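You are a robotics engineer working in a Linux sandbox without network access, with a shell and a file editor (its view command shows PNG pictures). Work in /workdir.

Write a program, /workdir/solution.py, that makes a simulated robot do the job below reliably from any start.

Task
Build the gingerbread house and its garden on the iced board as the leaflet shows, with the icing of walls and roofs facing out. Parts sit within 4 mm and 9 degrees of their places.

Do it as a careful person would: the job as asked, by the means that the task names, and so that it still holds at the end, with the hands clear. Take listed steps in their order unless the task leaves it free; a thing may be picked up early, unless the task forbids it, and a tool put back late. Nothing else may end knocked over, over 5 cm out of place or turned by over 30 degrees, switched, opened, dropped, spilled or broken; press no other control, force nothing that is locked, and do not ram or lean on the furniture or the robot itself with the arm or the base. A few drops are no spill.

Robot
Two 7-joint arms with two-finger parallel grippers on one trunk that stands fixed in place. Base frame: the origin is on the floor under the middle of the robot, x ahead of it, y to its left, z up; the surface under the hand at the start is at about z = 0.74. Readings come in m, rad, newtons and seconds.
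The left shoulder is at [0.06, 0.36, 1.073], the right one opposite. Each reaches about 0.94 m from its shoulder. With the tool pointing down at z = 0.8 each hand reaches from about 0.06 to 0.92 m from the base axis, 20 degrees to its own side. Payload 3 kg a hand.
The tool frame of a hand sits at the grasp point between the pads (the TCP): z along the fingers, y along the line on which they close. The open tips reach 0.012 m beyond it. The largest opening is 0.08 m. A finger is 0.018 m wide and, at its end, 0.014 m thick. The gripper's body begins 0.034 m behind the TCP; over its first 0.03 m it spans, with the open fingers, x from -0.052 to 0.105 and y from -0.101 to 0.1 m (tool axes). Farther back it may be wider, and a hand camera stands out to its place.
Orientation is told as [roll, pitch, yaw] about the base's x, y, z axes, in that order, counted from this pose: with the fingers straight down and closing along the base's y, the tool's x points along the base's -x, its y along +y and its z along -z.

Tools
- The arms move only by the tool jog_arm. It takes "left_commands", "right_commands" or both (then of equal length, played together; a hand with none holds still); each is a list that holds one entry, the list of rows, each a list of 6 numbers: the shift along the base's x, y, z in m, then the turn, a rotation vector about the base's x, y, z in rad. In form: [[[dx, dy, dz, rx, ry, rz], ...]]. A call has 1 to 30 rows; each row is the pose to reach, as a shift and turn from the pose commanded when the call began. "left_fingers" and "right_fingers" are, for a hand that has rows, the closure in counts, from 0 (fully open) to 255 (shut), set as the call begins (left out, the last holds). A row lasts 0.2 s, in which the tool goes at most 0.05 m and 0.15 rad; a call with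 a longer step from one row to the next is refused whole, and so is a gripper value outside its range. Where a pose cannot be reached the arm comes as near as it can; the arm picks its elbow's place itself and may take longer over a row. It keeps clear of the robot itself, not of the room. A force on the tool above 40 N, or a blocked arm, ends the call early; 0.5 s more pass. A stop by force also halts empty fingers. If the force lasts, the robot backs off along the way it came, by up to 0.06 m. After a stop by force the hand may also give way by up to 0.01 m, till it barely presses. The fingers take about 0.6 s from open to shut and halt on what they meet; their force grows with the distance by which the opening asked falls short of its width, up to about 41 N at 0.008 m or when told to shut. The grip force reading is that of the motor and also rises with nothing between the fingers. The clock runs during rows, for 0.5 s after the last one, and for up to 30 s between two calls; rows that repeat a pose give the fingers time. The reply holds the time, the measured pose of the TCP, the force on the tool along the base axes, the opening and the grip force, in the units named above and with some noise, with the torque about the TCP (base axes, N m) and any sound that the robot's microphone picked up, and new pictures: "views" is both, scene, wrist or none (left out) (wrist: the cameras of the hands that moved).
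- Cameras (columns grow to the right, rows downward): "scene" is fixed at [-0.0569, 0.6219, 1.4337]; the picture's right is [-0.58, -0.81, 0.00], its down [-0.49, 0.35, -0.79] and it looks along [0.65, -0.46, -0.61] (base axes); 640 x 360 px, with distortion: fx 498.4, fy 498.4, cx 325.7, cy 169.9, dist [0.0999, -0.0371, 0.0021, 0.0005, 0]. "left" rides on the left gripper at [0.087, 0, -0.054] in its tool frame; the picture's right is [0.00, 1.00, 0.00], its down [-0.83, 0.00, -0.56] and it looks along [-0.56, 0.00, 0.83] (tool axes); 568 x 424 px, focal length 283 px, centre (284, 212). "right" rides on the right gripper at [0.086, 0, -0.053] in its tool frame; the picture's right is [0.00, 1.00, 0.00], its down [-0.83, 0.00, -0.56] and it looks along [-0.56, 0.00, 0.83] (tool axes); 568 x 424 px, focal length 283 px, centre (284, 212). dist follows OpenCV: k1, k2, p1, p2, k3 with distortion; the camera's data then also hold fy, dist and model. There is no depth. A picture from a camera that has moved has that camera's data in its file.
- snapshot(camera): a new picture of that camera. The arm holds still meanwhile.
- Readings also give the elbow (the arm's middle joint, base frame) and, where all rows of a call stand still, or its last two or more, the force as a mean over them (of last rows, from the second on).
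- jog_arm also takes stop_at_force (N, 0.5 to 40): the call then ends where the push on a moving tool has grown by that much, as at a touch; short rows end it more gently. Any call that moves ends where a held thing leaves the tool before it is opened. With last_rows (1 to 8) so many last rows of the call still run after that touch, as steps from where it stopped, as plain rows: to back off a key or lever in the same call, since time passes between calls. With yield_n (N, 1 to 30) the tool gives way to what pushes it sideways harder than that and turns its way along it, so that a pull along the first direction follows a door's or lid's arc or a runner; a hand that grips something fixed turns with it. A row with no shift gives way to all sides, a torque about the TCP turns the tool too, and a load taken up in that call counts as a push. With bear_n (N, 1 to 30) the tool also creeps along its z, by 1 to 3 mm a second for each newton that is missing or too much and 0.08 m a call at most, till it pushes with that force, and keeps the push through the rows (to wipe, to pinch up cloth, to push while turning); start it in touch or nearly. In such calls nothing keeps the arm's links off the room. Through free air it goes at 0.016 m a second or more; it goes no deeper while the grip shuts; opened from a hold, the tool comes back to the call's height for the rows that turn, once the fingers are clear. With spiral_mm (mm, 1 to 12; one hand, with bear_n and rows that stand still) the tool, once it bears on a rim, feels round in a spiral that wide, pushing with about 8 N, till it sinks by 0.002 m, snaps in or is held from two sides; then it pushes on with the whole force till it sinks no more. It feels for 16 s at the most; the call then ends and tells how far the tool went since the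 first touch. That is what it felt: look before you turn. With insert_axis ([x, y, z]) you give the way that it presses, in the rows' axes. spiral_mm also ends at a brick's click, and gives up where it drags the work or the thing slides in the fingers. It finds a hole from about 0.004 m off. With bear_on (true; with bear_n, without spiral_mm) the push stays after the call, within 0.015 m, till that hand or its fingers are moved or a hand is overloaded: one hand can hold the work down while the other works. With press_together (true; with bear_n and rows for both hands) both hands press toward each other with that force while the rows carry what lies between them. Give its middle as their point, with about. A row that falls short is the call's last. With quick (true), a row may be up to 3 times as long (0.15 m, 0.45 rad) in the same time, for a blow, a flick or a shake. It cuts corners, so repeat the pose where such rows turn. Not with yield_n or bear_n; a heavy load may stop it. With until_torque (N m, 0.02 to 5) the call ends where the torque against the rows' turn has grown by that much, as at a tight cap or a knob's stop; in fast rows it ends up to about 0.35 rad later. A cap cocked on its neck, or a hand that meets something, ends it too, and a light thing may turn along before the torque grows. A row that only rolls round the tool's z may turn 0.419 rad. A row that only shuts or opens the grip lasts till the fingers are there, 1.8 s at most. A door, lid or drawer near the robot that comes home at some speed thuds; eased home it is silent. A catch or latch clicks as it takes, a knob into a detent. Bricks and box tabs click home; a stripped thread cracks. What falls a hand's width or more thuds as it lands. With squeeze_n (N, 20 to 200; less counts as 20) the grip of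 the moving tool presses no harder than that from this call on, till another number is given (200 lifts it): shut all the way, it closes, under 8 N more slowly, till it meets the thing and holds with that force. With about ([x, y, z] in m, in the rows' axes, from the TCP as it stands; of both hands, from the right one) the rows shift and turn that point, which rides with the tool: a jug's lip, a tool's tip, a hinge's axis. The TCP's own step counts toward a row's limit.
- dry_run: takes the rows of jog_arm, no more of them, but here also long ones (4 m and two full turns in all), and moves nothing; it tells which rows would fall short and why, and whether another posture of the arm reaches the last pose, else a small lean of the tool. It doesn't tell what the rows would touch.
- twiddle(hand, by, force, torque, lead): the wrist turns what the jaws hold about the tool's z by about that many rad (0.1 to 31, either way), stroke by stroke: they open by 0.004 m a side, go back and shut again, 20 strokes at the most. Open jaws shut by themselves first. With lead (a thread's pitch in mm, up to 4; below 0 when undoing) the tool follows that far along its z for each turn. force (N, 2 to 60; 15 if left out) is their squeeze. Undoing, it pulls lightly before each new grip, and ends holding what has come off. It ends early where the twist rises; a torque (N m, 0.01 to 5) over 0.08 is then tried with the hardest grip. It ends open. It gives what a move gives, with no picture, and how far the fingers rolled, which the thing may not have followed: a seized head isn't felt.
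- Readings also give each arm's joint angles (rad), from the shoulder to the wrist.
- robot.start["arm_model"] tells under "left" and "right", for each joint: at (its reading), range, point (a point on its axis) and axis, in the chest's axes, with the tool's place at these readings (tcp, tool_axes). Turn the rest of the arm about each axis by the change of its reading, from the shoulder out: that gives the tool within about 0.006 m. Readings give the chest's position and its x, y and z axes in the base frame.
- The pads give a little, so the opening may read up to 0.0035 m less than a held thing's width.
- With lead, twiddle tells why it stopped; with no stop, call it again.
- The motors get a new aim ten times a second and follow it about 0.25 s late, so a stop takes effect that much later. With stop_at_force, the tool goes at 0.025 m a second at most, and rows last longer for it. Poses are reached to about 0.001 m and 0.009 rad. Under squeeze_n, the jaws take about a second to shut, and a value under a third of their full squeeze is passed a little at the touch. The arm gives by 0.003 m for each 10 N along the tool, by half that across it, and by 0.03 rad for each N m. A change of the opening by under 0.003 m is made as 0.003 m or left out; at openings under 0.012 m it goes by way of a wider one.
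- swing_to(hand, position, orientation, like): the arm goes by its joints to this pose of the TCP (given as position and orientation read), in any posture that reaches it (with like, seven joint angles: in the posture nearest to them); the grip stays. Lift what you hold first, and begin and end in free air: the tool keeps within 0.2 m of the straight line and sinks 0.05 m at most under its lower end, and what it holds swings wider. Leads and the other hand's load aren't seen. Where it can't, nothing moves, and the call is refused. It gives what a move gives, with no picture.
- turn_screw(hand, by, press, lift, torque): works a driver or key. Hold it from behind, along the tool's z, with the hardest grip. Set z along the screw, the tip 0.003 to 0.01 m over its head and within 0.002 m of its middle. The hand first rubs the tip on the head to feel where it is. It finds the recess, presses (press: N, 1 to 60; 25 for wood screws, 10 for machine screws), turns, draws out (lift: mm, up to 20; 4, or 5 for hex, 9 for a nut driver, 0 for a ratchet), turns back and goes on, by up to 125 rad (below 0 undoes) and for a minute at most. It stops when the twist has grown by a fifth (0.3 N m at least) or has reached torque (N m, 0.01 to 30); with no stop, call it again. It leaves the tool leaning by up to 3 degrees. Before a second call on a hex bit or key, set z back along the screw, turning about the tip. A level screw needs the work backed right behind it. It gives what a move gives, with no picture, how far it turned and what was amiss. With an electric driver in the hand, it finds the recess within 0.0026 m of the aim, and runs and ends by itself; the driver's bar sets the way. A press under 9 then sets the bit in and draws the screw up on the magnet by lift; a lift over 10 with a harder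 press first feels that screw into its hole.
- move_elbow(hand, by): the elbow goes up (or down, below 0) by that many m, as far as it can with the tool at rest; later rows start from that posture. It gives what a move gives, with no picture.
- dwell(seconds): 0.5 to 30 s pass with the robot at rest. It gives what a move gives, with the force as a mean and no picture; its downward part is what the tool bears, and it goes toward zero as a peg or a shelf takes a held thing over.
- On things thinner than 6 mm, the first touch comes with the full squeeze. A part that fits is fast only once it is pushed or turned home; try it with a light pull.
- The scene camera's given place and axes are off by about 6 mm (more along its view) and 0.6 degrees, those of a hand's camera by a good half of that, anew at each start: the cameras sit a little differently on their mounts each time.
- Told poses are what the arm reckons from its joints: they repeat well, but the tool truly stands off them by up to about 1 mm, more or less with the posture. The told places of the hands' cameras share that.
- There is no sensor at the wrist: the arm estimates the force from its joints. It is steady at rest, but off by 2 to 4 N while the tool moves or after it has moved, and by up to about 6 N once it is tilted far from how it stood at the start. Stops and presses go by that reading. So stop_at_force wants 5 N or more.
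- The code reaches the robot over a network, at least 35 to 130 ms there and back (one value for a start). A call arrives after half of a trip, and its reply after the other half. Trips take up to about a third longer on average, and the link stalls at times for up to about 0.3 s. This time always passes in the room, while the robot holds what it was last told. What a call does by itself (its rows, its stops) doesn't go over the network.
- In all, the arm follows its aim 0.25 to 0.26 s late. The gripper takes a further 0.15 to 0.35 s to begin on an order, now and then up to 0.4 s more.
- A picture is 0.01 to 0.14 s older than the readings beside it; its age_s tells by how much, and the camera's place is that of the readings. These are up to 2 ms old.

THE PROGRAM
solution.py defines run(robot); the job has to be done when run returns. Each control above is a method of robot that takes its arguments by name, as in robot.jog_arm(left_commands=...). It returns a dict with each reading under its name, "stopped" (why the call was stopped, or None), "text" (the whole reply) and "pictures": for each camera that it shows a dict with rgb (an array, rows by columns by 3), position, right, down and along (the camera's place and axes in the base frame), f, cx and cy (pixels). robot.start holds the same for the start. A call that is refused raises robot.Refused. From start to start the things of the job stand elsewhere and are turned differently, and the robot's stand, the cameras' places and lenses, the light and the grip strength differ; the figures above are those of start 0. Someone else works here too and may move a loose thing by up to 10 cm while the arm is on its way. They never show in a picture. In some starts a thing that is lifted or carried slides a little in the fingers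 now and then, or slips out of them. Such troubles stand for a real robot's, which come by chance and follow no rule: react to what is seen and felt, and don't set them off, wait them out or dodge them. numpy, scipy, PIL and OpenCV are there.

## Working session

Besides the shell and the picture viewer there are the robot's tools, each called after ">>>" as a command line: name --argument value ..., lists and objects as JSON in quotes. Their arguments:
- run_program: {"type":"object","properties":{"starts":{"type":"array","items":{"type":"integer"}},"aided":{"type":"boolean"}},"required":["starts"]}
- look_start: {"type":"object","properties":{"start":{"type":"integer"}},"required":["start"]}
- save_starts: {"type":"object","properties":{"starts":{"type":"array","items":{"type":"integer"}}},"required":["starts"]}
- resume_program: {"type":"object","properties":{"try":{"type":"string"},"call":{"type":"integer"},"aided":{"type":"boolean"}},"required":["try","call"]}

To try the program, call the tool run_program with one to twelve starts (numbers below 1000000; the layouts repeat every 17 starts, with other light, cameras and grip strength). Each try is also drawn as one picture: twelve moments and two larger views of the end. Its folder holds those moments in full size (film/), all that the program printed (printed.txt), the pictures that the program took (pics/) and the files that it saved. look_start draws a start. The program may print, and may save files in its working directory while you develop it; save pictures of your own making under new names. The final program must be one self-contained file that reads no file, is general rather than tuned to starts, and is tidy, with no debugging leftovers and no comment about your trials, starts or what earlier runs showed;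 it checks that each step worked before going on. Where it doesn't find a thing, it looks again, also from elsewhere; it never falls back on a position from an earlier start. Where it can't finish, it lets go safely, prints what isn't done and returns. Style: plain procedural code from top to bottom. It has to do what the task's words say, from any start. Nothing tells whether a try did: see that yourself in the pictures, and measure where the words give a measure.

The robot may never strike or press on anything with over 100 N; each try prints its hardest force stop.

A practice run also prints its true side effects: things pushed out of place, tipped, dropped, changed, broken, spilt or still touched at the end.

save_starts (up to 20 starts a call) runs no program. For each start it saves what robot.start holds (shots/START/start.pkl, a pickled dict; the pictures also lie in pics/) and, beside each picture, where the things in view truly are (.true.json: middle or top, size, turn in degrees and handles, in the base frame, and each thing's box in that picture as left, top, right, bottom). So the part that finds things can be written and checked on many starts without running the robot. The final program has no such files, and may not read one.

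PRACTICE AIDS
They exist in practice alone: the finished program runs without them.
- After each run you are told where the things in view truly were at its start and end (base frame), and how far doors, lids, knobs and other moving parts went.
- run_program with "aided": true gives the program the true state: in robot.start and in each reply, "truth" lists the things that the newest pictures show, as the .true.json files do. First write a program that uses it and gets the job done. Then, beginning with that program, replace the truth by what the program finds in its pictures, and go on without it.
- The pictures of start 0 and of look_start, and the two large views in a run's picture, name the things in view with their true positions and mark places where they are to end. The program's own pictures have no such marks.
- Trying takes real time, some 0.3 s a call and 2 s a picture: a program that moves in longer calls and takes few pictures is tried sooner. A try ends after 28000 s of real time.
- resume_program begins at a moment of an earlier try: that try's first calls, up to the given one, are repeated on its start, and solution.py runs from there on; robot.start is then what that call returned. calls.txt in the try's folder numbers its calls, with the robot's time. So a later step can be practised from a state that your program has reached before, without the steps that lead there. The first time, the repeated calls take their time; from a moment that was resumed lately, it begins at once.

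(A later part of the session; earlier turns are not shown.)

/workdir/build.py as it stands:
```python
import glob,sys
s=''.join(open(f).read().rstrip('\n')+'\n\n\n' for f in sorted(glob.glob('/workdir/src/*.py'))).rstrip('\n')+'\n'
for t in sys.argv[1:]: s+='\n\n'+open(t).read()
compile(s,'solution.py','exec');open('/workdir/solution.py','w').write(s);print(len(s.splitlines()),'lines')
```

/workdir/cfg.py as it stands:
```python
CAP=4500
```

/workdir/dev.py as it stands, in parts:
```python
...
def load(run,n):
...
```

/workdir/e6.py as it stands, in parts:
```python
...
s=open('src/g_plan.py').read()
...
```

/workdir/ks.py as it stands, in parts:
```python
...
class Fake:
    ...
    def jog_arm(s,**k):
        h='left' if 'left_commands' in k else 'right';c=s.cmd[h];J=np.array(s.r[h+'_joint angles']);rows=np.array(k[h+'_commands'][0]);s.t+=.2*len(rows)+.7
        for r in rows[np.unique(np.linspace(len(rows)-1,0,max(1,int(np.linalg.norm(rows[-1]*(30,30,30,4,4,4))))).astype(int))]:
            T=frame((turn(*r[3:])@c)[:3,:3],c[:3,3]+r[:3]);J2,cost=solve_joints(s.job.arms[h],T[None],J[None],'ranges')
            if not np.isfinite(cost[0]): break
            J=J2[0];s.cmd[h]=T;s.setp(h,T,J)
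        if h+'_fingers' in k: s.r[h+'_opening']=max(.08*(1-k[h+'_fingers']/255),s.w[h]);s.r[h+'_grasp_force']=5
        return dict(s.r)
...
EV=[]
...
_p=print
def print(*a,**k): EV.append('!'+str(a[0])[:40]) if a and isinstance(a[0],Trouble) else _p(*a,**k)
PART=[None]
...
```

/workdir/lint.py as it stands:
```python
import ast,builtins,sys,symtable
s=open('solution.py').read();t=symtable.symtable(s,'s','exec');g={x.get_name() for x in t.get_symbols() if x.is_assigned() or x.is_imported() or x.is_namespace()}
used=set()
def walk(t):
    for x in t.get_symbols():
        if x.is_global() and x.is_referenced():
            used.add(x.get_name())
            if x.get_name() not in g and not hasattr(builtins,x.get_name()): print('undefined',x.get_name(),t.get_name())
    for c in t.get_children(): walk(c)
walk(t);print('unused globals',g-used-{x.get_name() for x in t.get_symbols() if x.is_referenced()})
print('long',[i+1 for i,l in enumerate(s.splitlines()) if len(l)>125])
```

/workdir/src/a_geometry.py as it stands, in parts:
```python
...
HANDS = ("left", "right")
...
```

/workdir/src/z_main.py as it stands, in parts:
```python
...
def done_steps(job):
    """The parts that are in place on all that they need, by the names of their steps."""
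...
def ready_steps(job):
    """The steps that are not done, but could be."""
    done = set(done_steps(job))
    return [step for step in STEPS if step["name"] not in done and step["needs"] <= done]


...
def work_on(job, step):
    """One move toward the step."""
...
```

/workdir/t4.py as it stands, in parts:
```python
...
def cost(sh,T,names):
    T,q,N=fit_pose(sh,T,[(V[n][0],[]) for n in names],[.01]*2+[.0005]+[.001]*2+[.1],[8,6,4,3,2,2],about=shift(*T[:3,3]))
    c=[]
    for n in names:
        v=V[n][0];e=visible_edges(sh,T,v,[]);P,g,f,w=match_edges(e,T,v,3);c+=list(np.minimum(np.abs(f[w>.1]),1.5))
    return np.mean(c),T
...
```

```bash
cd /workdir && cat o1.txt
```

```text
0 124 OK   left yellow gumdrop [-108  306  -13] t0 l17>rest(g2) !the right hand was stopped on its way: o r17>rest(g2) r17>put(g4) 57s
1 36 OK   left yellow gumdrop [-88   8   6] t28 r25>rough(g3) setdown l26>rough(g4) setdown l28>rough(g4) setdown l17>rest(g2) l17>put(g6) 133s
2 124 OK   right red gumdrop [ -68 -324  -14] t24 r17>rough(g4) setdown l25>rough(g5) setdown fence:r6>rest(g8) r17>rest(g1) l17>put(g4) 156s
3 124 OK   left red gumdrop [-142  306  -13] t19 l17>rest(g1) !the right hand was stopped on its way: o r17>rest(g1) l17>put(g4) 41s
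4 126 OK   right yellow gumdrop [  58 -145    3] t27 r17>rough(g2) setdown r17>rest(g2) !the right hand was stopped on its way: o r17>rest r17>put(g4) 38s
5 122 OK   right yellow gumdrop [-126  -19  -14] t24 l25>rough(g3) setdown l25>rough(g5) setdown l17>rest(g2) l17>put(g6) 73s
6 36 OK   left yellow gumdrop [-193  290  -14] t24 l17>rest(g2) l17>put(g6) 22s
7 134 OK   left yellow gumdrop [-96  42   7] t39 r28>rough(g2) setdown l28>rough(g4) setdown fence:r6>rest(g8) r17>rest(g2) r17>put(g4) 113s
8 126 OK   right red gumdrop [-100  -43   11] t31 r17>put(g3) 8s
9 36 OK   right yellow gumdrop [  12 -306  -14] t34 r25>rough(g4) setdown fence:l6>rest(g8) l17>rest(g2) l17>put(g6) 82s
10 126 OK   right yellow gumdrop [  34 -228  -10] t0 r17>put(g2) 8s
11 9 OK   left red gumdrop [-37 235 -14] t18 l17>rough(g3) setdown red gumdrop:r17>put(g3) !the right hand was stopped on its way: o red gumdrop:l17>put(g2) 44s
```

```bash
cd /workdir && cat src/d_arm.py
```

```text
# ---------------------------------------------------------------------------------------------------
# The arms: their shape, their reach and their moves
# ---------------------------------------------------------------------------------------------------

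FULL_OPENING = 80 * MM
SQUEEZE = 20                      # newtons; gingerbread cracks in a harder grip
TOUCH = 7                         # newtons at which a careful move stops
FINGERS_DOWN = np.diag([-1.0, 1.0, -1.0])
PALM = np.array([[(-23, -103, -50), (23, 103, -33)], [(-35, -106, -105), (35, 106, -50)],
                 [(-53, -23, -94), (-30, 23, -42)], [(66, -24, -64), (105, 24, -41)], [(66, -24, -90), (115, 24, -60)],
                 [(30, -12, -115), (90, 12, -66)], [(-50, -50, -250), (50, 50, -105)]]) * MM
FINGER = np.array([[(-9, 0, -10), (9, 14.5, 10.5)], [(-10.5, 0, -22), (10.5, 21, -10)],
                   [(-10.5, 0, -36), (10.5, 27, -22)]]) * MM
LINK_RADIUS = 68 * MM
HANDS_APART = 9 * MM              # what a travelling hand keeps from the other one
OUT_OF_REACH = "out of reach"
ROUTES = [(room * MM, back, rise, draw) for room, back in ((18, 0), (18, 0.06), (8, 0), (8, 0.04))
          for rise in (0, 0.02, 0.04, 0.06, 0.09, 0.12, 0.16, 0.2, 0.26) for draw in (0, 0.3)]
PARKS = [(0.55, 0.2, 0.3), (0.45, 0.3, 0.34), (0.42, 0.04, 0.3), (0.3, 0.4, 0.38)]
BOX_CORNERS = np.indices((2, 2, 2)).reshape(3, -1).T


class Dropped(Trouble):
    """The held part has left the fingers."""


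def hand_boxes(opening):
    finger = FINGER + (0, min(opening, FULL_OPENING) / 2, 0)
    return np.concatenate([finger, np.sort(finger * (1, -1, 1), axis=1), PALM])


def box_corners(boxes):
    return boxes[:, BOX_CORNERS, [0, 1, 2]].reshape(-1, 3)


def box_points(boxes, spacing):
    grids = [np.stack(np.meshgrid(*[np.linspace(a, b, int((b - a) / spacing) + 2) for a, b in box.T]), -1)
             for box in boxes]
    return np.vstack([grid[np.isclose(grid[..., None, :], box).any((-1, -2))] for grid, box in zip(grids, boxes)])


def tool_pose(job, hand):
    rotation = Rotation.from_euler("xyz", job.reading[hand + "_orientation"]).as_matrix()
    return frame(rotation @ FINGERS_DOWN, job.reading[hand + "_position"] + job.bias[hand])


def joint_angles(job, hand):
    return np.array(job.reading[hand + "_joint angles"])


def plain_posture(joints):
    """The same posture of the arm, with the shoulder turned back if it has swung over."""
    if abs(joints[2]) < np.pi / 2:
        return joints
    return np.r_[joints[0] - np.pi * np.sign(joints[0]), -joints[1], joints[2] - np.pi * np.sign(joints[2]), joints[3:]]


def forward(arm, joints):
    """For rows of joint angles: the tool's poses, and a point on each joint's axis with that axis."""
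    moved = np.tile(np.eye(4), (len(joints), 1, 1))
    points, axes = np.zeros((2, len(joints), 7, 3))
    for k, (point, axis) in enumerate(zip(arm["points"], arm["axes"])):
        points[:, k] = moved[:, :3, :3] @ point + moved[:, :3, 3]
        axes[:, k] = moved[:, :3, :3] @ axis
        angle = (joints[:, k] - arm["at"][k])[:, None, None]
        cross = np.cross(np.eye(3), axis)
        step = np.tile(np.eye(4), (len(joints), 1, 1))
        step[:, :3, :3] += np.sin(angle) * cross + (1 - np.cos(angle)) * (cross @ cross)
        step[:, :3, 3] = point - step[:, :3, :3] @ point
        moved = moved @ step
    return moved @ arm["tool"], points, axes


def read_arm(start, hand):
    model = start["arm_model"][hand]
    chest = frame(np.array(start["chest axes"]).T, start["chest position"])
    ranges = np.array(model["range"])
    limits = ranges + (0.1, -0.1)
    limits[3, 0], limits[5, 0] = 0.66, 0.2     # short of the stretched elbow and the stretched wrist
    return dict(at=np.array(model["at"]), limits=limits, ranges=ranges, points=carry(chest, np.array(model["point"])),
                axes=unit(np.array(model["axis"]) @ chest[:3, :3].T),
                tool=chest @ frame(Rotation.from_matrix(np.array(model["tool_axes"]).T).as_matrix(), model["tcp"]))


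def solve_joints(arm, poses, joints=None, bounds="limits"):
    """Joint angles for each of the poses, and a cost of that posture: infinite where there is none."""
    low, high = arm[bounds].T
    if not len(poses):
        return np.zeros((0, 7)), np.zeros(0)
    if joints is None:
        wrist = poses[:, :3, 3] - 0.2 * poses[:, :3, 2] - arm["points"][0]
        swing = -np.arctan2(wrist[:, 1], wrist[:, 0])
        upright = poses[:, :3, :3] @ FINGERS_DOWN
        roll = np.arctan2(upright[:, 1, 0] - upright[:, 0, 1], upright[:, 0, 0] + upright[:, 1, 1]) + swing
        middle = (low[6] + high[6]) / 2
        joints = np.tile([0, 0.4, 0, 1.8, 0, 1.0, 0], (len(poses), 1))
        joints[:, 0], joints[:, 6] = swing, (roll - middle + np.pi) % (2 * np.pi) - np.pi + middle
    joints = np.clip(joints, low, high)
    ease = np.array([1, 1, 0.25, 1, 1, 1, 1])
    solved, active = np.zeros(len(poses), bool), np.arange(len(poses))
    for _ in range(30):
        tools, points, axes = forward(arm, joints[active])
        miss = np.c_[(poses[active, :3, 3] - tools[:, :3, 3]) * 3, rotation_vector(poses[active] @ inverse(tools))]
        done = np.linalg.norm(miss, axis=1) < 0.003
        solved[active[done]] = True
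        effect = np.concatenate([np.cross(axes, tools[:, None, :3, 3] - points) * 3, axes], 2)[~done]
        active, miss = active[~done], miss[~done]
        if not len(active):
            break
        weighted = effect * ease[:, None]
        step = (weighted @ np.linalg.solve(np.swapaxes(effect, 1, 2) @ weighted + 0.002 * np.eye(6),
                                           miss[..., None]))[..., 0]
        step /= np.maximum(np.abs(step).max(1, keepdims=True) / 0.4, 1)
        joints[active] = np.clip(joints[active] + step, low, high)
    room = np.minimum(joints - low, high - joints)
    cost = np.sum(np.maximum(1 - room / 0.4, 0) ** 2, 1) + 0.15 * (joints[:, 2] ** 2 + joints[:, 4] ** 2)
    return joints, np.where(solved, cost, np.inf)


def link_balls(arm, joints):
    """For rows of joint angles, the middles of balls that cover the forearm and the wrist."""
    _, points, _ = forward(arm, joints)
    forearm = [points[:, 3] + (points[:, 5] - points[:, 3]) * share for share in np.linspace(0, 1, 6)]
    return np.stack(forearm + [points[:, 6]], 1)


def surroundings(job, without=(), other_than=None):
    """What a hand has to keep clear of: points with a margin each, and the big flat things.

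    Where the hand is named, that includes the other arm. While a part is missing, it includes all the room
    in which that part could stand."""
    things = [thing for thing in standing_things(job) if not among(thing, without)]
    groups = [(carry(thing["pose"], thing["shape"]["skin"]), thing.get("margin", 0)) for thing in things]
    if other_than:
        other = OTHER[other_than]
        groups += hand_points(tool_pose(job, other), job.reading[other + "_opening"], HANDS_APART)
        groups.append((link_balls(job.arms[other], joint_angles(job, other)[None])[0], LINK_RADIUS))
        if job.held[other]:
            groups.append((carry(job.held[other]["pose"], job.held[other]["shape"]["skin"]), 3 * MM))
    floor = job.table + UNSEEN_HEIGHT * bool(missing_parts(job))
    return gather(floor, groups, [thing for thing in things if thing["shape"]["radius"] > 0.15])


@cache
def hand_skin(millimetres):
    """Points on the fingers and points on the palm, for an opening in whole millimetres."""
    boxes = hand_boxes(millimetres * MM)
    return box_points(boxes[:6], 7 * MM), box_points(boxes[6:], 18 * MM)


def hand_points(pose, opening, margin=2 * MM):
    fingers, palm = hand_skin(round(opening / MM))
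    return [(carry(pose, fingers), margin), (carry(pose, palm), margin + 10 * MM)]


def gather(table, groups, slabs=()):
    groups = [(np.full((1, 3), -9.0), 0)] + groups
    return SimpleNamespace(points=np.vstack([points for points, _ in groups]), table=table, slabs=slabs,
                           margins=np.concatenate([np.full(len(points), margin) for points, margin in groups]))


def boxes_clearance(around, pose, boxes, horizon=25 * MM):
    """How far the boxes, given in the frame of the pose, stay from the surroundings, up to the horizon."""
    local = pose[:3, :3].T @ around.points.T - (pose[:3, 3] @ pose[:3, :3])[:, None]
    beyond = np.maximum(boxes[:, 0].min(0)[:, None] - local, local - boxes[:, 1].max(0)[:, None])
    near = np.flatnonzero(beyond.max(0) < horizon + around.margins)
    corners = carry(pose, box_corners(boxes))
    gaps = [horizon, corners[:, 2].min() - around.table]
    gaps += [box_distance(slab["shape"]["box"][None], carry(inverse(slab["pose"]), corners)).min()
             - slab.get("margin", 0) for slab in around.slabs]
    if len(near):
        gaps.append((box_distance(boxes, local[:, near].T) - around.margins[near]).min())
    return min(gaps)


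def links_clearance(around, balls):
    gaps = np.linalg.norm(around.points[::4, None] - balls[-3:], axis=2).min(1) - around.margins[::4]
    wide = around.margins >= LINK_RADIUS
    arms = np.linalg.norm(around.points[wide, None] - balls, axis=2).min(initial=1) - LINK_RADIUS
    return min(gaps.min(), arms, balls[:, 2].min() - around.table) - LINK_RADIUS


def setbacks_at(job, hand, tools, radius):
    """For each pose of the tool, how often things have gone wrong with the hand about there."""
    return sum((np.abs(tools - tool)[:, :3] < (0.35, 0.35, 0.35, radius)).all((1, 2)) for tool in job.setbacks[hand])


def rows_to(job, hand, poses):
    """The poses as rows of a call: shifts and turns from the pose that the hand was last sent to."""
    rows = np.c_[poses[:, :3, 3] - job.aim[hand][:3, 3], rotation_vector(poses @ inverse(job.aim[hand]))]
    for last, row in zip(rows, rows[1:]):
        long_way = row[3:] - 2 * np.pi * unit(row[3:])
        if np.linalg.norm(long_way - last[3:]) < np.linalg.norm(row[3:] - last[3:]):
            row[3:] = long_way
    return rows


def blend(a, b, share):
    rotation = turn(*rotation_vector(b @ inverse(a)) * share) @ a
    return frame(rotation[:3, :3], a[:3, 3] + (b[:3, 3] - a[:3, 3]) * share)


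def subdivide(start, poses, step, swing):
    """A path from the start through the poses, in steps no longer than step that turn no more than swing."""
    path = []
    for a, b in zip([start] + list(poses), poses):
        distance, angle = gap_between(a, b)
        count = int(max(distance / step, angle / swing)) + 1
        path += [blend(a, b, (k + 1) / count) for k in range(count)]


def jog(job, hand, poses, **options):
    """One call of jog_arm. Keeps track of where the hand was sent, and of what it holds."""
    options[hand + "_commands"] = [rows_to(job, hand, poses).tolist()]
    try:
        job.reading = job.robot.jog_arm(squeeze_n=SQUEEZE, **options)
    except job.robot.Refused as refusal:
        raise Blocked(f"a move of the {hand} hand was refused: {refusal}") from None
    now, stopped = tool_pose(job, hand), job.reading["stopped"]
    lag = np.r_[poses[-1][:3, 3] - now[:3, 3], rotation_vector(poses[-1] @ inverse(now))]
    bounds = np.repeat([0.6 * MM, 0.006], 3)
    lag = np.zeros(6) if stopped else np.clip(lag, -bounds, bounds)
    job.aim[hand] = frame((turn(*lag[3:]) @ now)[:3, :3], now[:3, 3] + lag[:3])
    part = job.held[hand]
    if part:
        part["pose"] = shifted(now @ job.in_hand[hand], job.sag[hand])
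        if "left the tool" in str(stopped) or job.reading[hand + "_opening"] < 2 * MM:
            job.held[hand] = None
            raise Dropped(f"the {part['kind']} slipped out of the {hand} hand")
    return stopped


def follow(job, hand, poses, step, **options):
    """Moves the hand through the poses. Gives why it was stopped, if it was."""
    path = subdivide(job.aim[hand], poses, step, 0.11)
    while len(path):
        turned = np.linalg.norm(rows_to(job, hand, path[:30])[:, 3:], axis=1)
        count = np.argmax(turned > 2.2) if turned.max() > 2.2 else 30
        stopped = jog(job, hand, path[:count], **options)
        if stopped:
            return stopped
        if gap_between(job.aim[hand], path[:count][-1])[0] > 4 * MM or gap_between(job.aim[hand], path[:count][-1])[1] > 0.03:
            return OUT_OF_REACH
        path = path[count:]
    return None


def set_opening(job, hand, opening):
    """Opens the fingers that far, or shuts them on what lies between them, and waits till they are there."""
    counts = int(round(255 * (1 - np.clip(opening / FULL_OPENING, 0, 1))))
    jog(job, hand, job.aim[hand][None], **{hand + "_fingers": counts})
    for _ in range(4):
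        before = job.reading[hand + "_opening"]
        if opening and abs(before - opening) < 1.5 * MM:
            break
        jog(job, hand, job.aim[hand][None])
        if abs(job.reading[hand + "_opening"] - before) < 0.4 * MM:
            break
    return job.reading[hand + "_opening"]


def robot_agrees(job, hand, path):
    """Asks the robot whether it can take the hand along the path."""
    picks = np.unique(np.linspace(len(path) - 1, 0, 30).round().astype(int))
    try:
        reply = job.robot.dry_run(**{hand + "_commands": [rows_to(job, hand, path)[picks].tolist()]})
    except job.robot.Refused:
        return False
    return "fall short" not in reply["text"]


def path_is_clear(job, hand, path, seeds, around, opening, room):
    """Whether the hand, its arm and its load keep that much room along the path. They may have less at its ends."""
    joints, cost = solve_joints(job.arms[hand], path, seeds, "ranges")
    if not np.isfinite(cost[2:]).all():
        return False
    balls, boxes, part = link_balls(job.arms[hand], joints), hand_boxes(opening), job.held[hand]
    tests = [lambda k: boxes_clearance(around, path[k], boxes), lambda k: links_clearance(around, balls[k])]
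    if part:
        tests.append(lambda k: boxes_clearance(around, path[k] @ job.in_hand[hand], part["shape"]["box"][None]))
    along = np.r_[0, np.cumsum(np.linalg.norm(np.diff(path[:, :3, 3], axis=0), axis=1))]
    growth = 300 * room ** 2
    for test in tests:
        needed = np.minimum(test(0) + growth * along, test(-1) + growth * (along[-1] - along))
        needed = np.minimum(needed - 1 * MM, room)
        if test(-1) < -1 * MM or any(test(k) < needed[k] for k in np.argsort(np.abs(along - along[-1] / 2))):
            return False
    return True


def find_route(job, hand, goal, around, opening):
    """Stretches that take the hand to the goal: straight if that is free, else back, up, across and down."""
    arm, start = job.arms[hand], job.aim[hand]
    target, cost = solve_joints(arm, goal[None])
    if not np.isfinite(cost[0]):
        return None
    now = plain_posture(joint_angles(job, hand))
    count = int(max(np.abs(target - now).max() / 0.1, gap_between(start, goal)[0] / 0.02)) + 2
    shares = np.linspace(0, 1, count + 1)[1:]
    joints = now + (target - now) * shares[:, None]
    across = forward(arm, joints)[0]
    across[-1] = goal
    lowest, asked = min(start[2, 3], goal[2, 3]), 0
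    for room, back, rise, draw in ROUTES:
        backs = [pose @ shift(z=-back) for pose in (start, goal)]
        ends = [shifted(pose, max(lowest + rise - pose[2, 3], 0) * (UP + draw * unit(arm["points"][0] - pose[:3, 3])))
                for pose in backs]
        across[:, :3, 3] = ends[0][:3, 3] + (ends[1][:3, 3] - ends[0][:3, 3]) * shares[:, None]
        across[:, :3, 3] += np.outer(np.sin(np.pi * shares), unit(arm["points"][0] - across[count // 2, :3, 3])) * draw / 5
        stretches = [subdivide(start, [backs[0], ends[0]], 15 * MM, 1), across, subdivide(ends[1], [backs[1], goal], 15 * MM, 1)]
        path = np.concatenate([start[None], *stretches])
        seeds = np.concatenate([np.tile(now, (len(stretches[0]) + 1, 1)), joints, np.tile(target, (len(stretches[2]), 1))])
        if asked < 8 and path_is_clear(job, hand, path, seeds, around, opening, room):
            asked += 1
            if robot_agrees(job, hand, path):
                thinned = across[np.unique(np.linspace(count - 1, 0, max(count // 2, 1)).round().astype(int))]
                return [backs[:1], ends[:1], list(thinned), backs[1:], [goal]]
    return None


def try_travel(job, hand, goal, opening=None):
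    """Takes the hand to the goal by a clear route, if there is one. Empty fingers narrow before, or widen after."""
    now = job.reading[hand + "_opening"]
    opening = now if opening is None else opening
    route = find_route(job, hand, goal, surroundings(job, other_than=hand), min(now, opening))
    if route is None:
        return False
    if opening < now - 1 * MM:
        set_opening(job, hand, opening)
    for stretch in route:
        if gap_between(job.aim[hand], stretch[-1])[0] > 1.5 * MM or gap_between(job.aim[hand], stretch[-1])[1] > 0.015:
            stopped = follow(job, hand, stretch, 30 * MM if job.held[hand] else 45 * MM)
            if stopped:
                raise (Blocked if stopped == OUT_OF_REACH else Trouble)(f"the {hand} hand was stopped on its way: {stopped}")
    if opening > now + 1 * MM:
        set_opening(job, hand, opening)
    return True


def park(job, hand):
    """Takes the hand to its own side, well above the table. A load stays over the table, and low."""
    shoulder = job.arms[hand]["points"][0]
    goals = [frame(FINGERS_DOWN, (shoulder[0] + ahead, shoulder[1] + SIDE[hand] * out, job.table + height))
             for ahead, out, height in PARKS]
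    if job.held[hand]:
        goals = [frame(rotation, carry(job.board["pose"], np.array([-0.05, SIDE[hand] * out, 0.2])))
                 for rotation in (job.aim[hand][:3, :3], FINGERS_DOWN) for out in (0.2, 0.3)]
    parked = any(gap_between(job.aim[hand], goal)[0] < 5 * MM or try_travel(job, hand, goal) for goal in goals)
    if parked and not job.held[hand] and is_twisted(job, hand):
        untwist(job, hand)
    return parked


def is_twisted(job, hand):
    return np.abs(joint_angles(job, hand)[[0, 2, 4]]).max() > 2


def untwist(job, hand):
    """Brings the parked arm back to its usual posture."""
    usual = solve_joints(job.arms[hand], job.aim[hand][None])[0][0]
    try:
        job.reading = job.robot.swing_to(hand=hand, position=list(job.reading[hand + "_position"]),
                                         orientation=list(job.reading[hand + "_orientation"]), like=usual.tolist())
    except job.robot.Refused:
        return
    job.aim[hand] = tool_pose(job, hand)


def travel(job, hand, goal, opening=None):
    """Takes the hand to the goal. The other hand makes way if it has to."""
    if try_travel(job, hand, goal, opening):
        return
    if not job.held[OTHER[hand]] and park(job, OTHER[hand]) and try_travel(job, hand, goal, opening):
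        return
    if not (park(job, hand) and try_travel(job, hand, goal, opening)):
        raise Blocked(f"the {hand} hand finds no way")
```

```bash
cd /workdir && export OMP_NUM_THREADS=1 OPENBLAS_NUM_THREADS=1 && cat > t46.py <<'E'
import sys
src=open('ks.py').read().replace("if not np.isfinite(cost[0]): break","if not np.isfinite(cost[0]): _p('IKFAIL',h,J.round(2),J2[0].round(2),T[:3,3],T[:3,2],len(rows),[f.name for f in traceback.extract_stack()[3:-2]]);break")
exec(src)
E
python t46.py l 3 gumdrop; python - <<'E'
exec(open('/workdir/dev.py').read())
job,_,d=load('019_start124','0558_plan');print(job.arms['right']['ranges'].T)
E
```

```text
IKFAIL right [ 0.1  -0.08  0.28  2.75 -0.35  0.19  1.6 ] [ 0.05 -0.07  0.35  2.74 -0.86  0.12  2.08] [ 0.452 -0.149  0.912] [ 0.39   0.039 -0.92 ] 24 ['carry_out', 'g', 'move_part', 'watch', 'aim_camera', '<genexpr>', 'try_travel', 'follow']
3 124 OK   left red gumdrop [-142  306  -13] t19 l17>rest(g1) !the right hand was stopped on its way: o r17>rest(g1) l17>put(g4) 39s
[[-2.862 -1.728 -2.862  0.105 -2.862 -0.576 -3.648]
 [ 2.862  1.728  2.862  3.037  2.862  3.124  2.077]]
```

```bash
cd /workdir && export OMP_NUM_THREADS=1 OPENBLAS_NUM_THREADS=1 && cat > kd.py <<'E'
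# kinematic replay from dumps: python kd.py run:call ...
import sys
__name__='x';exec(open('/workdir/ks.py').read())
for a in sys.argv[1:]:
    run,n=a.split(':');job,vs,d=load(run,f'{int(n):04d}_plan');job.robot=Fake(job);PART[0]=job.parts[d['part']];job.setbacks={h:[] for h in HANDS}
    st=[s for s in ready_steps(job) if s['kind']==PART[0]['kind']][0];EV.clear();t=time.time()
    for leg in range(8):
        if st['name'] in done_steps(job): break
        try: work_on(job,st)
        except Stuck as e: EV.append('STUCK');break
        except Trouble as e: EV.append('!'+str(e)[:40])
    _p(a,'OK  ' if st['name'] in done_steps(job) else 'FAIL',st['name'],*EV,f'{time.time()-t:.0f}s',flush=True)
E
(timeout 560 python kd.py 019_start122:218 019_start122:272 > o1.txt 2>&1 &  timeout 560 python kd.py 019_start124:558 019_start134:717 > o2.txt 2>&1; wait); cat o1.txt o2.txt
```

```text
019_start122:218 OK   door r25>put(g8) l6>put(g5) 13s
019_start122:272 OK   door r52>rough(g2) setdown r25>meet(g1) l25>meet r6>put l6>put(g5) 147s
019_start124:558 OK   chimney l40>rough(g8) setdown r23>put(g6) 93s
019_start134:717 OK   left yellow gumdrop l17>rest(g2) l17>put(g4) 25s
```

```bash
cd /workdir && python build.py cfg.py tail_log.py && python lint.py | tail -3
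```

```text
2751 lines
unused globals {'CAP', 'json'}
long [908, 976, 1350, 1376, 1399, 1814, 1886, 1923, 1977, 2001, 2048, 2075, 2232, 2252, 2658, 2659, 2665, 2676, 2691, 2695, 2696, 2706, 2709, 2716, 2717, 2719, 2724, 2725, 2726, 2727, 2728, 2747, 2751]
```

>>> run_program --starts '[119,120,123,125,127,129]' --aided true

```text
start 119: the program ran to its end; ended at 1361 s after 731 calls; force stops 0; side effects: none; picture: runs/020_start119/film.png
truly, at the start (base frame, m): gingerbread side wall middle [0.68, 0.295, 0.781], turned -90.0 degrees; gingerbread side wall middle [0.68, -0.195, 0.781], turned -90.0 degrees; gingerbread door gable middle [0.755, 0.295, 0.796], turned -90.0 degrees; gingerbread window gable middle [0.755, -0.195, 0.796], turned -90.0 degrees; gingerbread roof middle [0.545, 0.358, 0.75], turned -3.0 degrees; gingerbread roof middle [0.493, -0.23, 0.75], turned -70.0 degrees; gingerbread ridge middle [0.61, 0.295, 0.763], turned -90.0 degrees; gingerbread chimney middle [0.848, 0.258, 0.76], turned -26.0 degrees; gingerbread door middle [0.54, -0.36, 0.769], turned -90.0 degrees; tall fir foot middle [0.68, 0.435, 0.788], turned -90.0 degrees; tall fir tip middle [0.755, 0.435, 0.79], turned -90.0 degrees; short fir foot middle [0.68, -0.335, 0.776], turned -90.0 degrees; short fir tip middle [0.755, -0.335, 0.777], turned -90.0 degrees; gingerbread fence middle [0.61, -0.17, 0.764], turned -90.0 degrees; gingerbread fence middle [0.61, -0.28, 0.764], turned -90.0 degrees; gumdrop middle [0.731, 0.493, 0.752], turned 5.0 degrees
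truly, at the end (base frame, m): gingerbread side wall middle [0.66, 0.084, 0.791], turned 180.0 degrees; gingerbread side wall middle [0.66, 0.017, 0.791], turned 0.0 degrees; gingerbread door gable middle [0.617, 0.051, 0.814], turned -90.0 degrees; gingerbread window gable middle [0.704, 0.051, 0.814], turned 90.0 degrees; gingerbread roof middle [0.661, 0.087, 0.848], turned -90.0 degrees; gingerbread roof middle [0.662, 0.015, 0.848], turned 90.0 degrees; gingerbread ridge middle [0.66, 0.052, 0.865], turned 0.0 degrees; gingerbread chimney middle [0.66, 0.051, 0.89], turned -89.0 degrees; gingerbread door middle [0.593, 0.055, 0.779], turned 35.0 degrees; tall fir foot middle [0.66, 0.159, 0.798], turned -90.0 degrees; tall fir tip middle [0.66, 0.159, 0.808], turned 0.0 degrees; short fir foot middle [0.66, -0.058, 0.786], turned -90.0 degrees; short fir tip middle [0.659, -0.058, 0.795], turned -1.0 degrees; gingerbread fence middle [0.53, 0.143, 0.774], turned -90.0 degrees; gingerbread fence middle [0.53, -0.043, 0.774], turned -90.0 degrees; gumdrop middle [0.563, 0.08, 0.766], turned 119.0 degrees
The house and its garden are built.
731 calls 1696s real 195s cpu 430MB

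start 120: the program ran to its end; ended at 3463 s after 2126 calls; force stops 1, the hardest at 40 N; side effects: none; picture: runs/020_start120/film.png
truly, at the start (base frame, m): gingerbread side wall middle [0.78, 0.245, 0.781], turned -90.0 degrees; gingerbread side wall middle [0.78, -0.245, 0.781], turned -90.0 degrees; gingerbread door gable middle [0.855, 0.245, 0.796], turned -90.0 degrees; gingerbread window gable middle [0.855, -0.245, 0.796], turned -90.0 degrees; gingerbread roof middle [0.606, 0.279, 0.75], turned 33.0 degrees; gingerbread roof middle [0.531, -0.151, 0.75], turned 1.0 degrees; gingerbread ridge middle [0.71, 0.245, 0.763], turned -90.0 degrees; gingerbread chimney middle [0.649, 0.402, 0.76], turned -22.0 degrees; gingerbread door middle [0.64, -0.41, 0.769], turned -90.0 degrees; tall fir foot middle [0.78, 0.385, 0.788], turned -90.0 degrees; tall fir tip middle [0.855, 0.385, 0.79], turned -90.0 degrees; short fir foot middle [0.78, -0.385, 0.776], turned -90.0 degrees; short fir tip middle [0.855, -0.385, 0.777], turned -90.0 degrees; gingerbread fence middle [0.71, -0.22, 0.764], turned -90.0 degrees; gingerbread fence middle [0.71, -0.33, 0.764], turned -90.0 degrees; gumdrop middle [0.667, 0.182, 0.752], turned 169.0 degrees
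truly, at the end (base frame, m): gingerbread side wall middle [0.758, 0.032, 0.799], turned -179.0 degrees; gingerbread side wall middle [0.762, -0.029, 0.791], turned 1.0 degrees; gingerbread door gable middle [0.781, -0.234, 0.796], turned 91.0 degrees; gingerbread window gable middle [0.71, 0.231, 0.796], turned -90.0 degrees; gingerbread roof middle [0.592, 0.349, 0.75], turned 10.0 degrees; gingerbread roof middle [0.596, -0.257, 0.75], turned -59.0 degrees; gingerbread ridge middle [0.78, 0.247, 0.763], turned -90.0 degrees; gingerbread chimney middle [0.687, 0.442, 0.76], turned 49.0 degrees; gingerbread door middle [0.693, 0.009, 0.779], turned 35.0 degrees; tall fir foot middle [0.76, 0.113, 0.798], turned -90.0 degrees; tall fir tip middle [0.76, 0.113, 0.808], turned 1.0 degrees; short fir foot middle [0.763, -0.103, 0.786], turned -89.0 degrees; short fir tip middle [0.751, -0.181, 0.748], turned 155.0 degrees; gingerbread fence middle [0.704, -0.213, 0.763], turned -90.0 degrees; gingerbread fence middle [0.71, -0.33, 0.764], turned -90.0 degrees; gumdrop middle [0.667, 0.182, 0.752], turned 169.0 degrees
the short fir tip has not stayed where it was let go
the right hand did not get hold of the short fir tip: stopped in row 6 (right hand): the force on the tool changed by as much as was asked; the commanded pose now lies on the row's line, as far along as the tool got
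the right hand did not get hold of the short fir tip: stopped in row 6 (right hand): the force on the tool changed by as much as was asked; the commanded pose now lies on the row's line, as far along as the tool got
the short fir tip is stuck: stopped in row 4 (right hand): the force on the tool changed by as much as was asked; the commanded pose now lies on the row's line, as far along as the tool got
the right hand did not get hold of the short fir tip: stopped in row 5 (right hand): the force on the tool changed by as much as was asked; the commanded pose now lies on the row's line, as far along as the tool got
the roof is not seen where it was
no way was found to move the roof
the left hand cannot make way
the left hand cannot make way
the side wall does not go in
the side wall does not go in
the side wall does not go in
the side wall does not go in
the side wall does not go in
the side wall does not go in
2126 calls 4519s real 439s cpu 630MB

start 123: the program ran to its end; ended at 5756 s after 2757 calls; force stops 0; side effects: gb roof l broken; picture: runs/020_start123/film.png
truly, at the start (base frame, m): gingerbread side wall middle [0.73, 0.345, 0.781], turned -90.0 degrees; gingerbread side wall middle [0.73, -0.145, 0.781], turned -90.0 degrees; gingerbread door gable middle [0.805, 0.345, 0.796], turned -90.0 degrees; gingerbread window gable middle [0.805, -0.145, 0.796], turned -90.0 degrees; gingerbread roof middle [0.557, 0.586, 0.75], turned 120.0 degrees; gingerbread roof middle [0.545, -0.143, 0.75], turned 120.0 degrees; gingerbread ridge middle [0.66, 0.345, 0.763], turned -90.0 degrees; gingerbread chimney middle [0.595, 0.355, 0.76], turned 165.0 degrees; gingerbread door middle [0.59, -0.31, 0.769], turned -90.0 degrees; tall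 fir foot middle [0.73, 0.485, 0.788], turned -90.0 degrees; tall fir tip middle [0.805, 0.485, 0.79], turned -90.0 degrees; short fir foot middle [0.73, -0.285, 0.776], turned -90.0 degrees; short fir tip middle [0.805, -0.285, 0.777], turned -90.0 degrees; gingerbread fence middle [0.66, -0.12, 0.764], turned -90.0 degrees; gingerbread fence middle [0.66, -0.23, 0.764], turned -90.0 degrees; gumdrop middle [0.535, 0.284, 0.752], turned -78.0 degrees
truly, at the end (base frame, m): gingerbread side wall middle [0.709, 0.135, 0.791], turned -180.0 degrees; gingerbread side wall middle [0.711, 0.068, 0.791], turned 0.0 degrees; gingerbread door gable middle [0.667, 0.101, 0.814], turned -89.0 degrees; gingerbread window gable middle [0.753, 0.101, 0.814], turned 91.0 degrees; gingerbread roof middle [0.713, 0.063, 0.846], turned -85.0 degrees; gingerbread roof middle [0.709, 0.137, 0.848], turned -89.0 degrees; gingerbread ridge middle [0.66, 0.345, 0.763], turned -90.0 degrees; gingerbread chimney middle [0.595, 0.355, 0.76], turned 165.0 degrees; gingerbread door middle [0.644, 0.105, 0.779], turned 35.0 degrees; tall fir foot middle [0.73, 0.485, 0.788], turned -90.0 degrees; tall fir tip middle [0.805, 0.485, 0.79], turned -90.0 degrees; short fir foot middle [0.73, -0.285, 0.776], turned -90.0 degrees; short fir tip middle [0.805, -0.285, 0.777], turned -90.0 degrees; gingerbread fence middle [0.66, -0.12, 0.764], turned -90.0 degrees; gingerbread fence middle [0.66, -0.23, 0.764], turned -90.0 degrees; gumdrop middle [0.535, 0.284, 0.752], turned -78.0 degrees
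the left hand did not get hold of the roof: stopped in row 5 (left hand): the force on the tool changed by as much as was asked; the commanded pose now lies on the row's line, as far along as the tool got
the left hand did not get hold of the roof: stopped in row 5 (left hand): the force on the tool changed by as much as was asked; the commanded pose now lies on the row's line, as far along as the tool got
the roof slipped out of the left hand
the roof is not seen where it was
the roof is not seen well in the left hand
the roof is not seen where it was
the roof is not seen where it was
no roof was found
no roof was found
no way was found to move the ridge
no way was found to move the ridge
no way was found to move the ridge
no way was found to move the ridge
2757 calls 4536s real 896s cpu 527MB

start 125: the program ran to its end; ended at 1832 s after 976 calls; force stops 1, the hardest at 40 N; side effects: gb roof l broken; gb roof r broken; gb red l broken; picture: runs/020_start125/film.png
truly, at the start (base frame, m): gingerbread side wall middle [0.73, 0.395, 0.781], turned -90.0 degrees; gingerbread side wall middle [0.73, -0.095, 0.781], turned -90.0 degrees; gingerbread door gable middle [0.805, 0.395, 0.796], turned -90.0 degrees; gingerbread window gable middle [0.805, -0.095, 0.796], turned -90.0 degrees; gingerbread roof middle [0.531, 0.428, 0.75], turned -172.0 degrees; gingerbread roof middle [0.53, -0.09, 0.75], turned 34.0 degrees; gingerbread ridge middle [0.66, 0.395, 0.763], turned -90.0 degrees; gingerbread chimney middle [0.535, 0.534, 0.76], turned -123.0 degrees; gingerbread door middle [0.59, -0.26, 0.769], turned -90.0 degrees; tall fir foot middle [0.73, 0.535, 0.788], turned -90.0 degrees; tall fir tip middle [0.805, 0.535, 0.79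], turned -90.0 degrees; short fir foot middle [0.73, -0.235, 0.776], turned -90.0 degrees; short fir tip middle [0.805, -0.235, 0.777], turned -90.0 degrees; gingerbread fence middle [0.66, -0.07, 0.764], turned -90.0 degrees; gingerbread fence middle [0.66, -0.18, 0.764], turned -90.0 degrees; gumdrop middle [0.506, 0.252, 0.752], turned -47.0 degrees
truly, at the end (base frame, m): gingerbread side wall middle [0.71, 0.183, 0.791], turned 179.0 degrees; gingerbread side wall middle [0.709, 0.117, 0.791], turned 0.0 degrees; gingerbread door gable middle [0.667, 0.151, 0.814], turned -91.0 degrees; gingerbread window gable middle [0.752, 0.15, 0.814], turned 90.0 degrees; gingerbread roof middle [0.71, 0.186, 0.848], turned 90.0 degrees; gingerbread roof middle [0.706, 0.114, 0.848], turned 87.0 degrees; gingerbread ridge middle [0.71, 0.15, 0.865], turned 0.0 degrees; gingerbread chimney middle [0.709, 0.149, 0.89], turned -90.0 degrees; gingerbread door middle [0.643, 0.154, 0.779], turned -145.0 degrees; tall fir foot middle [0.71, 0.258, 0.798], turned -90.0 degrees; tall fir tip middle [0.71, 0.258, 0.808], turned 0.0 degrees; short fir foot middle [0.71, 0.042, 0.786], turned -90.0 degrees; short fir tip middle [0.71, 0.042, 0.795], turned 0.0 degrees; gingerbread fence middle [0.579, 0.243, 0.774], turned -90.0 degrees; gingerbread fence middle [0.581, 0.056, 0.774], turned -90.0 degrees; gumdrop middle [0.612, 0.179, 0.766], turned -135.0 degrees
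the yellow gumdrop is not seen where it was
the yellow gumdrop has slid too far in the right hand
The house and its garden are built.
976 calls 2039s real 270s cpu 639MB

start 127: the program ran to its end; ended at 2101 s after 1122 calls; force stops 2, the hardest at 40 N; side effects: gb roof l broken; gb roof r broken; picture: runs/020_start127/film.png
truly, at the start (base frame, m): gingerbread side wall middle [0.68, 0.295, 0.781], turned -90.0 degrees; gingerbread side wall middle [0.68, -0.195, 0.781], turned -90.0 degrees; gingerbread door gable middle [0.755, 0.295, 0.796], turned -90.0 degrees; gingerbread window gable middle [0.755, -0.195, 0.796], turned -90.0 degrees; gingerbread roof middle [0.506, 0.313, 0.75], turned 98.0 degrees; gingerbread roof middle [0.517, -0.238, 0.75], turned 16.0 degrees; gingerbread ridge middle [0.61, 0.295, 0.763], turned -90.0 degrees; gingerbread chimney middle [0.578, 0.496, 0.76], turned 37.0 degrees; gingerbread door middle [0.54, -0.36, 0.769], turned -90.0 degrees; tall fir foot middle [0.68, 0.435, 0.788], turned -90.0 degrees; tall fir tip middle [0.755, 0.435, 0.79], turned -90.0 degrees; short fir foot middle [0.68, -0.335, 0.776], turned -90.0 degrees; short fir tip middle [0.755, -0.335, 0.777], turned -90.0 degrees; gingerbread fence middle [0.61, -0.17, 0.764], turned -90.0 degrees; gingerbread fence middle [0.61, -0.28, 0.764], turned -90.0 degrees; gumdrop middle [0.62, 0.439, 0.752], turned 90.0 degrees
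truly, at the end (base frame, m): gingerbread side wall middle [0.66, 0.083, 0.791], turned 179.0 degrees; gingerbread side wall middle [0.659, 0.017, 0.791], turned -1.0 degrees; gingerbread door gable middle [0.617, 0.051, 0.814], turned -91.0 degrees; gingerbread window gable middle [0.703, 0.05, 0.814], turned 89.0 degrees; gingerbread roof middle [0.66, 0.087, 0.848], turned 94.0 degrees; gingerbread roof middle [0.659, 0.014, 0.848], turned -91.0 degrees; gingerbread ridge middle [0.659, 0.05, 0.865], turned 0.0 degrees; gingerbread chimney middle [0.66, 0.05, 0.89], turned 90.0 degrees; gingerbread door middle [0.592, 0.055, 0.779], turned 35.0 degrees; tall fir foot middle [0.659, 0.158, 0.798], turned -90.0 degrees; tall fir tip middle [0.659, 0.159, 0.808], turned 0.0 degrees; short fir foot middle [0.659, -0.058, 0.786], turned -90.0 degrees; short fir tip middle [0.66, -0.058, 0.795], turned 1.0 degrees; gingerbread fence middle [0.53, 0.143, 0.774], turned -90.0 degrees; gingerbread fence middle [0.531, -0.043, 0.774], turned 90.0 degrees; gumdrop middle [0.563, 0.08, 0.766], turned -97.0 degrees
the tall fir tip has not stayed where it was let go
the left hand did not get hold of the tall fir foot: stopped in row 8 (left hand): the force on the tool changed by as much as was asked; the commanded pose now lies on the row's line, as far along as the tool got
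the red gumdrop has slid too far in the right hand
the right hand was stopped on its way: stopped in row 13 (right hand): the force on the tool passed its limit at 40 N (the readings are from after the stop); the commanded pose is now the measured one
the right hand was stopped on its way: stopped in row 3 (right hand): the force on the tool passed its limit at 40 N (the readings are from after the stop); the commanded pose is now the measured one
the right hand was stopped on its way: out of reach
the fence is not seen well in the right hand
the fence is not seen well in the right hand
the fence is not seen well in the right hand
the right hand was stopped on its way: out of reach
the fence slipped out of the right hand
the fence has slid in the right hand
The house and its garden are built.
1122 calls 2543s real 354s cpu 1253MB

start 129: the program ran to its end; ended at 1784 s after 1141 calls; force stops 0; side effects: none; picture: runs/020_start129/film.png
truly, at the start (base frame, m): gingerbread side wall middle [0.63, 0.245, 0.781], turned -90.0 degrees; gingerbread side wall middle [0.63, -0.245, 0.781], turned -90.0 degrees; gingerbread door gable middle [0.705, 0.245, 0.796], turned -90.0 degrees; gingerbread window gable middle [0.705, -0.245, 0.796], turned -90.0 degrees; gingerbread roof middle [0.401, 0.235, 0.75], turned -6.0 degrees; gingerbread roof middle [0.445, -0.286, 0.75], turned -1.0 degrees; gingerbread ridge middle [0.56, 0.245, 0.763], turned -90.0 degrees; gingerbread chimney middle [0.493, 0.386, 0.76], turned 21.0 degrees; gingerbread door middle [0.49, -0.41, 0.769], turned -90.0 degrees; tall fir foot middle [0.63, 0.385, 0.788], turned -90.0 degrees; tall fir tip middle [0.705, 0.385, 0.79], turned -90.0 degrees; short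 fir foot middle [0.63, -0.385, 0.776], turned -90.0 degrees; short fir tip middle [0.705, -0.385, 0.777], turned -90.0 degrees; gingerbread fence middle [0.56, -0.22, 0.764], turned -90.0 degrees; gingerbread fence middle [0.56, -0.33, 0.764], turned -90.0 degrees; gumdrop middle [0.416, 0.35, 0.752], turned -137.0 degrees
truly, at the end (base frame, m): gingerbread side wall middle [0.61, 0.033, 0.791], turned 180.0 degrees; gingerbread side wall middle [0.61, -0.034, 0.791], turned 0.0 degrees; gingerbread door gable middle [0.567, 0.0, 0.814], turned -90.0 degrees; gingerbread window gable middle [0.653, 0.0, 0.814], turned 90.0 degrees; gingerbread roof middle [0.61, 0.036, 0.848], turned -90.0 degrees; gingerbread roof middle [0.609, -0.036, 0.848], turned -90.0 degrees; gingerbread ridge middle [0.611, 0.0, 0.865], turned 0.0 degrees; gingerbread chimney middle [0.611, -0.001, 0.89], turned -90.0 degrees; gingerbread door middle [0.706, 0.193, 0.769], turned -90.0 degrees; tall fir foot middle [0.61, 0.108, 0.798], turned -91.0 degrees; tall fir tip middle [0.609, 0.108, 0.808], turned -1.0 degrees; short fir foot middle [0.61, -0.108, 0.786], turned -90.0 degrees; short fir tip middle [0.611, -0.107, 0.795], turned 0.0 degrees; gingerbread fence middle [0.48, 0.093, 0.774], turned -90.0 degrees; gingerbread fence middle [0.48, -0.093, 0.774], turned -90.0 degrees; gumdrop middle [0.512, 0.03, 0.766], turned 58.0 degrees
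the left hand finds no way
the left hand finds no way
the left hand finds no way
the left hand finds no way
the left hand finds no way
the left hand finds no way
the red gumdrop is not seen where it was
Not done: door
1141 calls 2294s real 344s cpu 416MB
```

```bash
cd /workdir; cat lg.sh; grep -n -A14 "STEP left roof" runs/020_start125/log.txt | cut -c1-210 | head -60; grep -n STOP runs/020_start125/log.txt | cut -c1-200
```

```text
#!/bin/bash
# lg.sh run from to
awk -v a=${2:-0} -v b=${3:-99999} '{n=substr($1,2)+0; if(n>=a&&n<=b)print}' runs/$1/log.txt | sed -E 's/\[ +/[/g; s/ +\]/]/g; s/  +/ /g; s/stopped in row ([0-9]+) \([a-z]+ hand\): the force on the tool/r\1/; s/-0\. /0 /g; s/ yaw(-?[0-9]+)\.0/ y\1/' | cut -c1-${4:-170}
55:[233 430s] STEP left roof
56-[233 430s] PLAN roof 1s l w22 p[  0 -17  27] z[-0.26 -0.04 -0.97] c0.9 g6.4 s0.0 > l w22 p[  0 -17  27] z[ 0.   -0.5  -0.87] c1.0 g8.0 s0.0 GOAL
57-[239 443s]   watch [ 832.7   59.8 1015. ][ 109.5 -120.3  -72.1]
58-[240 444s]   grip s0.98 c1.0 n298 MOVED from 0.62/2 [-1.4  1.4  0. ][ 0.2 -0.3 -0.3]  TRUE[-0.1  0.6  1.1] yaw-172.0 tilt0
59-[244 450s]   STOP left stopped in row 1 (left hand): the force on the tool passed its limit a F [-0.2, -0.2, 3.2] at [0.5281, 0.4281, 0.7615]
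60-[246 452s]   opening 0.0181 F [0.5, -0.1, -0.9]
61-[251 461s]   held s0.58 n414 MOVED from 0.49/5 ch [ 4.  -1.3 -1. ][-0.7 -0.1  0.3] goal [ 3.7 -1.1 27.2][-0.6 -0.2  0.1]  TRUE[-0.3  6.8  5.5] yaw89.0 tilt45
62-[255 465s]   held s0.56 n345 stay/5 ch [0.5 0.1 0.3][-0.1 -0.1  0.1] goal [ 0.4 -0.2 11.3][-0.1 -0.2  0.2]  TRUE[-0.   6.1  5.6] yaw89.0 tilt44
63-[259 470s]   held s0.46 n285 stay/21 ch [-0.   0.1  0.1][0.1 0.  0.1] goal [ 0.6 -0.1  1.1][ 0.  -0.2 -0.2]  TRUE[-0.   6.   5.8] yaw89.0 tilt44
64-[263 476s]   PLACED roof s0.57 n347 MOVED from 0.48/5 [2.9 1.  0.7][ 0.6 -0.  -0.2] TRUE[-2.4  5.2  5.4] yaw90.0 tilt45
65-[263 476s] STEP right roof
66-[263 476s] PLAN roof 1s l w22 p[  0 -16  31] z[-0.  0. -1.] c0.5 g8.0 s0.0 > l w22 p[  0 -16  31] z[ 0.    0.71 -0.71] c0.8 g8.0 s0.0 GOAL
67-[273 504s]   watch [ 705.1  243.  1209. ][151.2 -55.5   9.9]
68-[274 505s]   grip s0.98 c1.0 n298 stay/1 [ 0.7  0.6 -0. ][ 0.3  0.  -0.3]  TRUE[-0.6  1.   1.3] yaw34.0 tilt0
69-[279 513s]   opening 0.0181 F [-1.0, -1.6, 4.1]
52:[226 421s]   STOP left stopped in row 7 (left hand): the force on the tool changed by as much F [1.3, 0.5, 2.2] at [0.6332, 0.1478, 0.7994]
59:[244 450s]   STOP left stopped in row 1 (left hand): the force on the tool passed its limit a F [-0.2, -0.2, 3.2] at [0.5281, 0.4281, 0.7615]
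```

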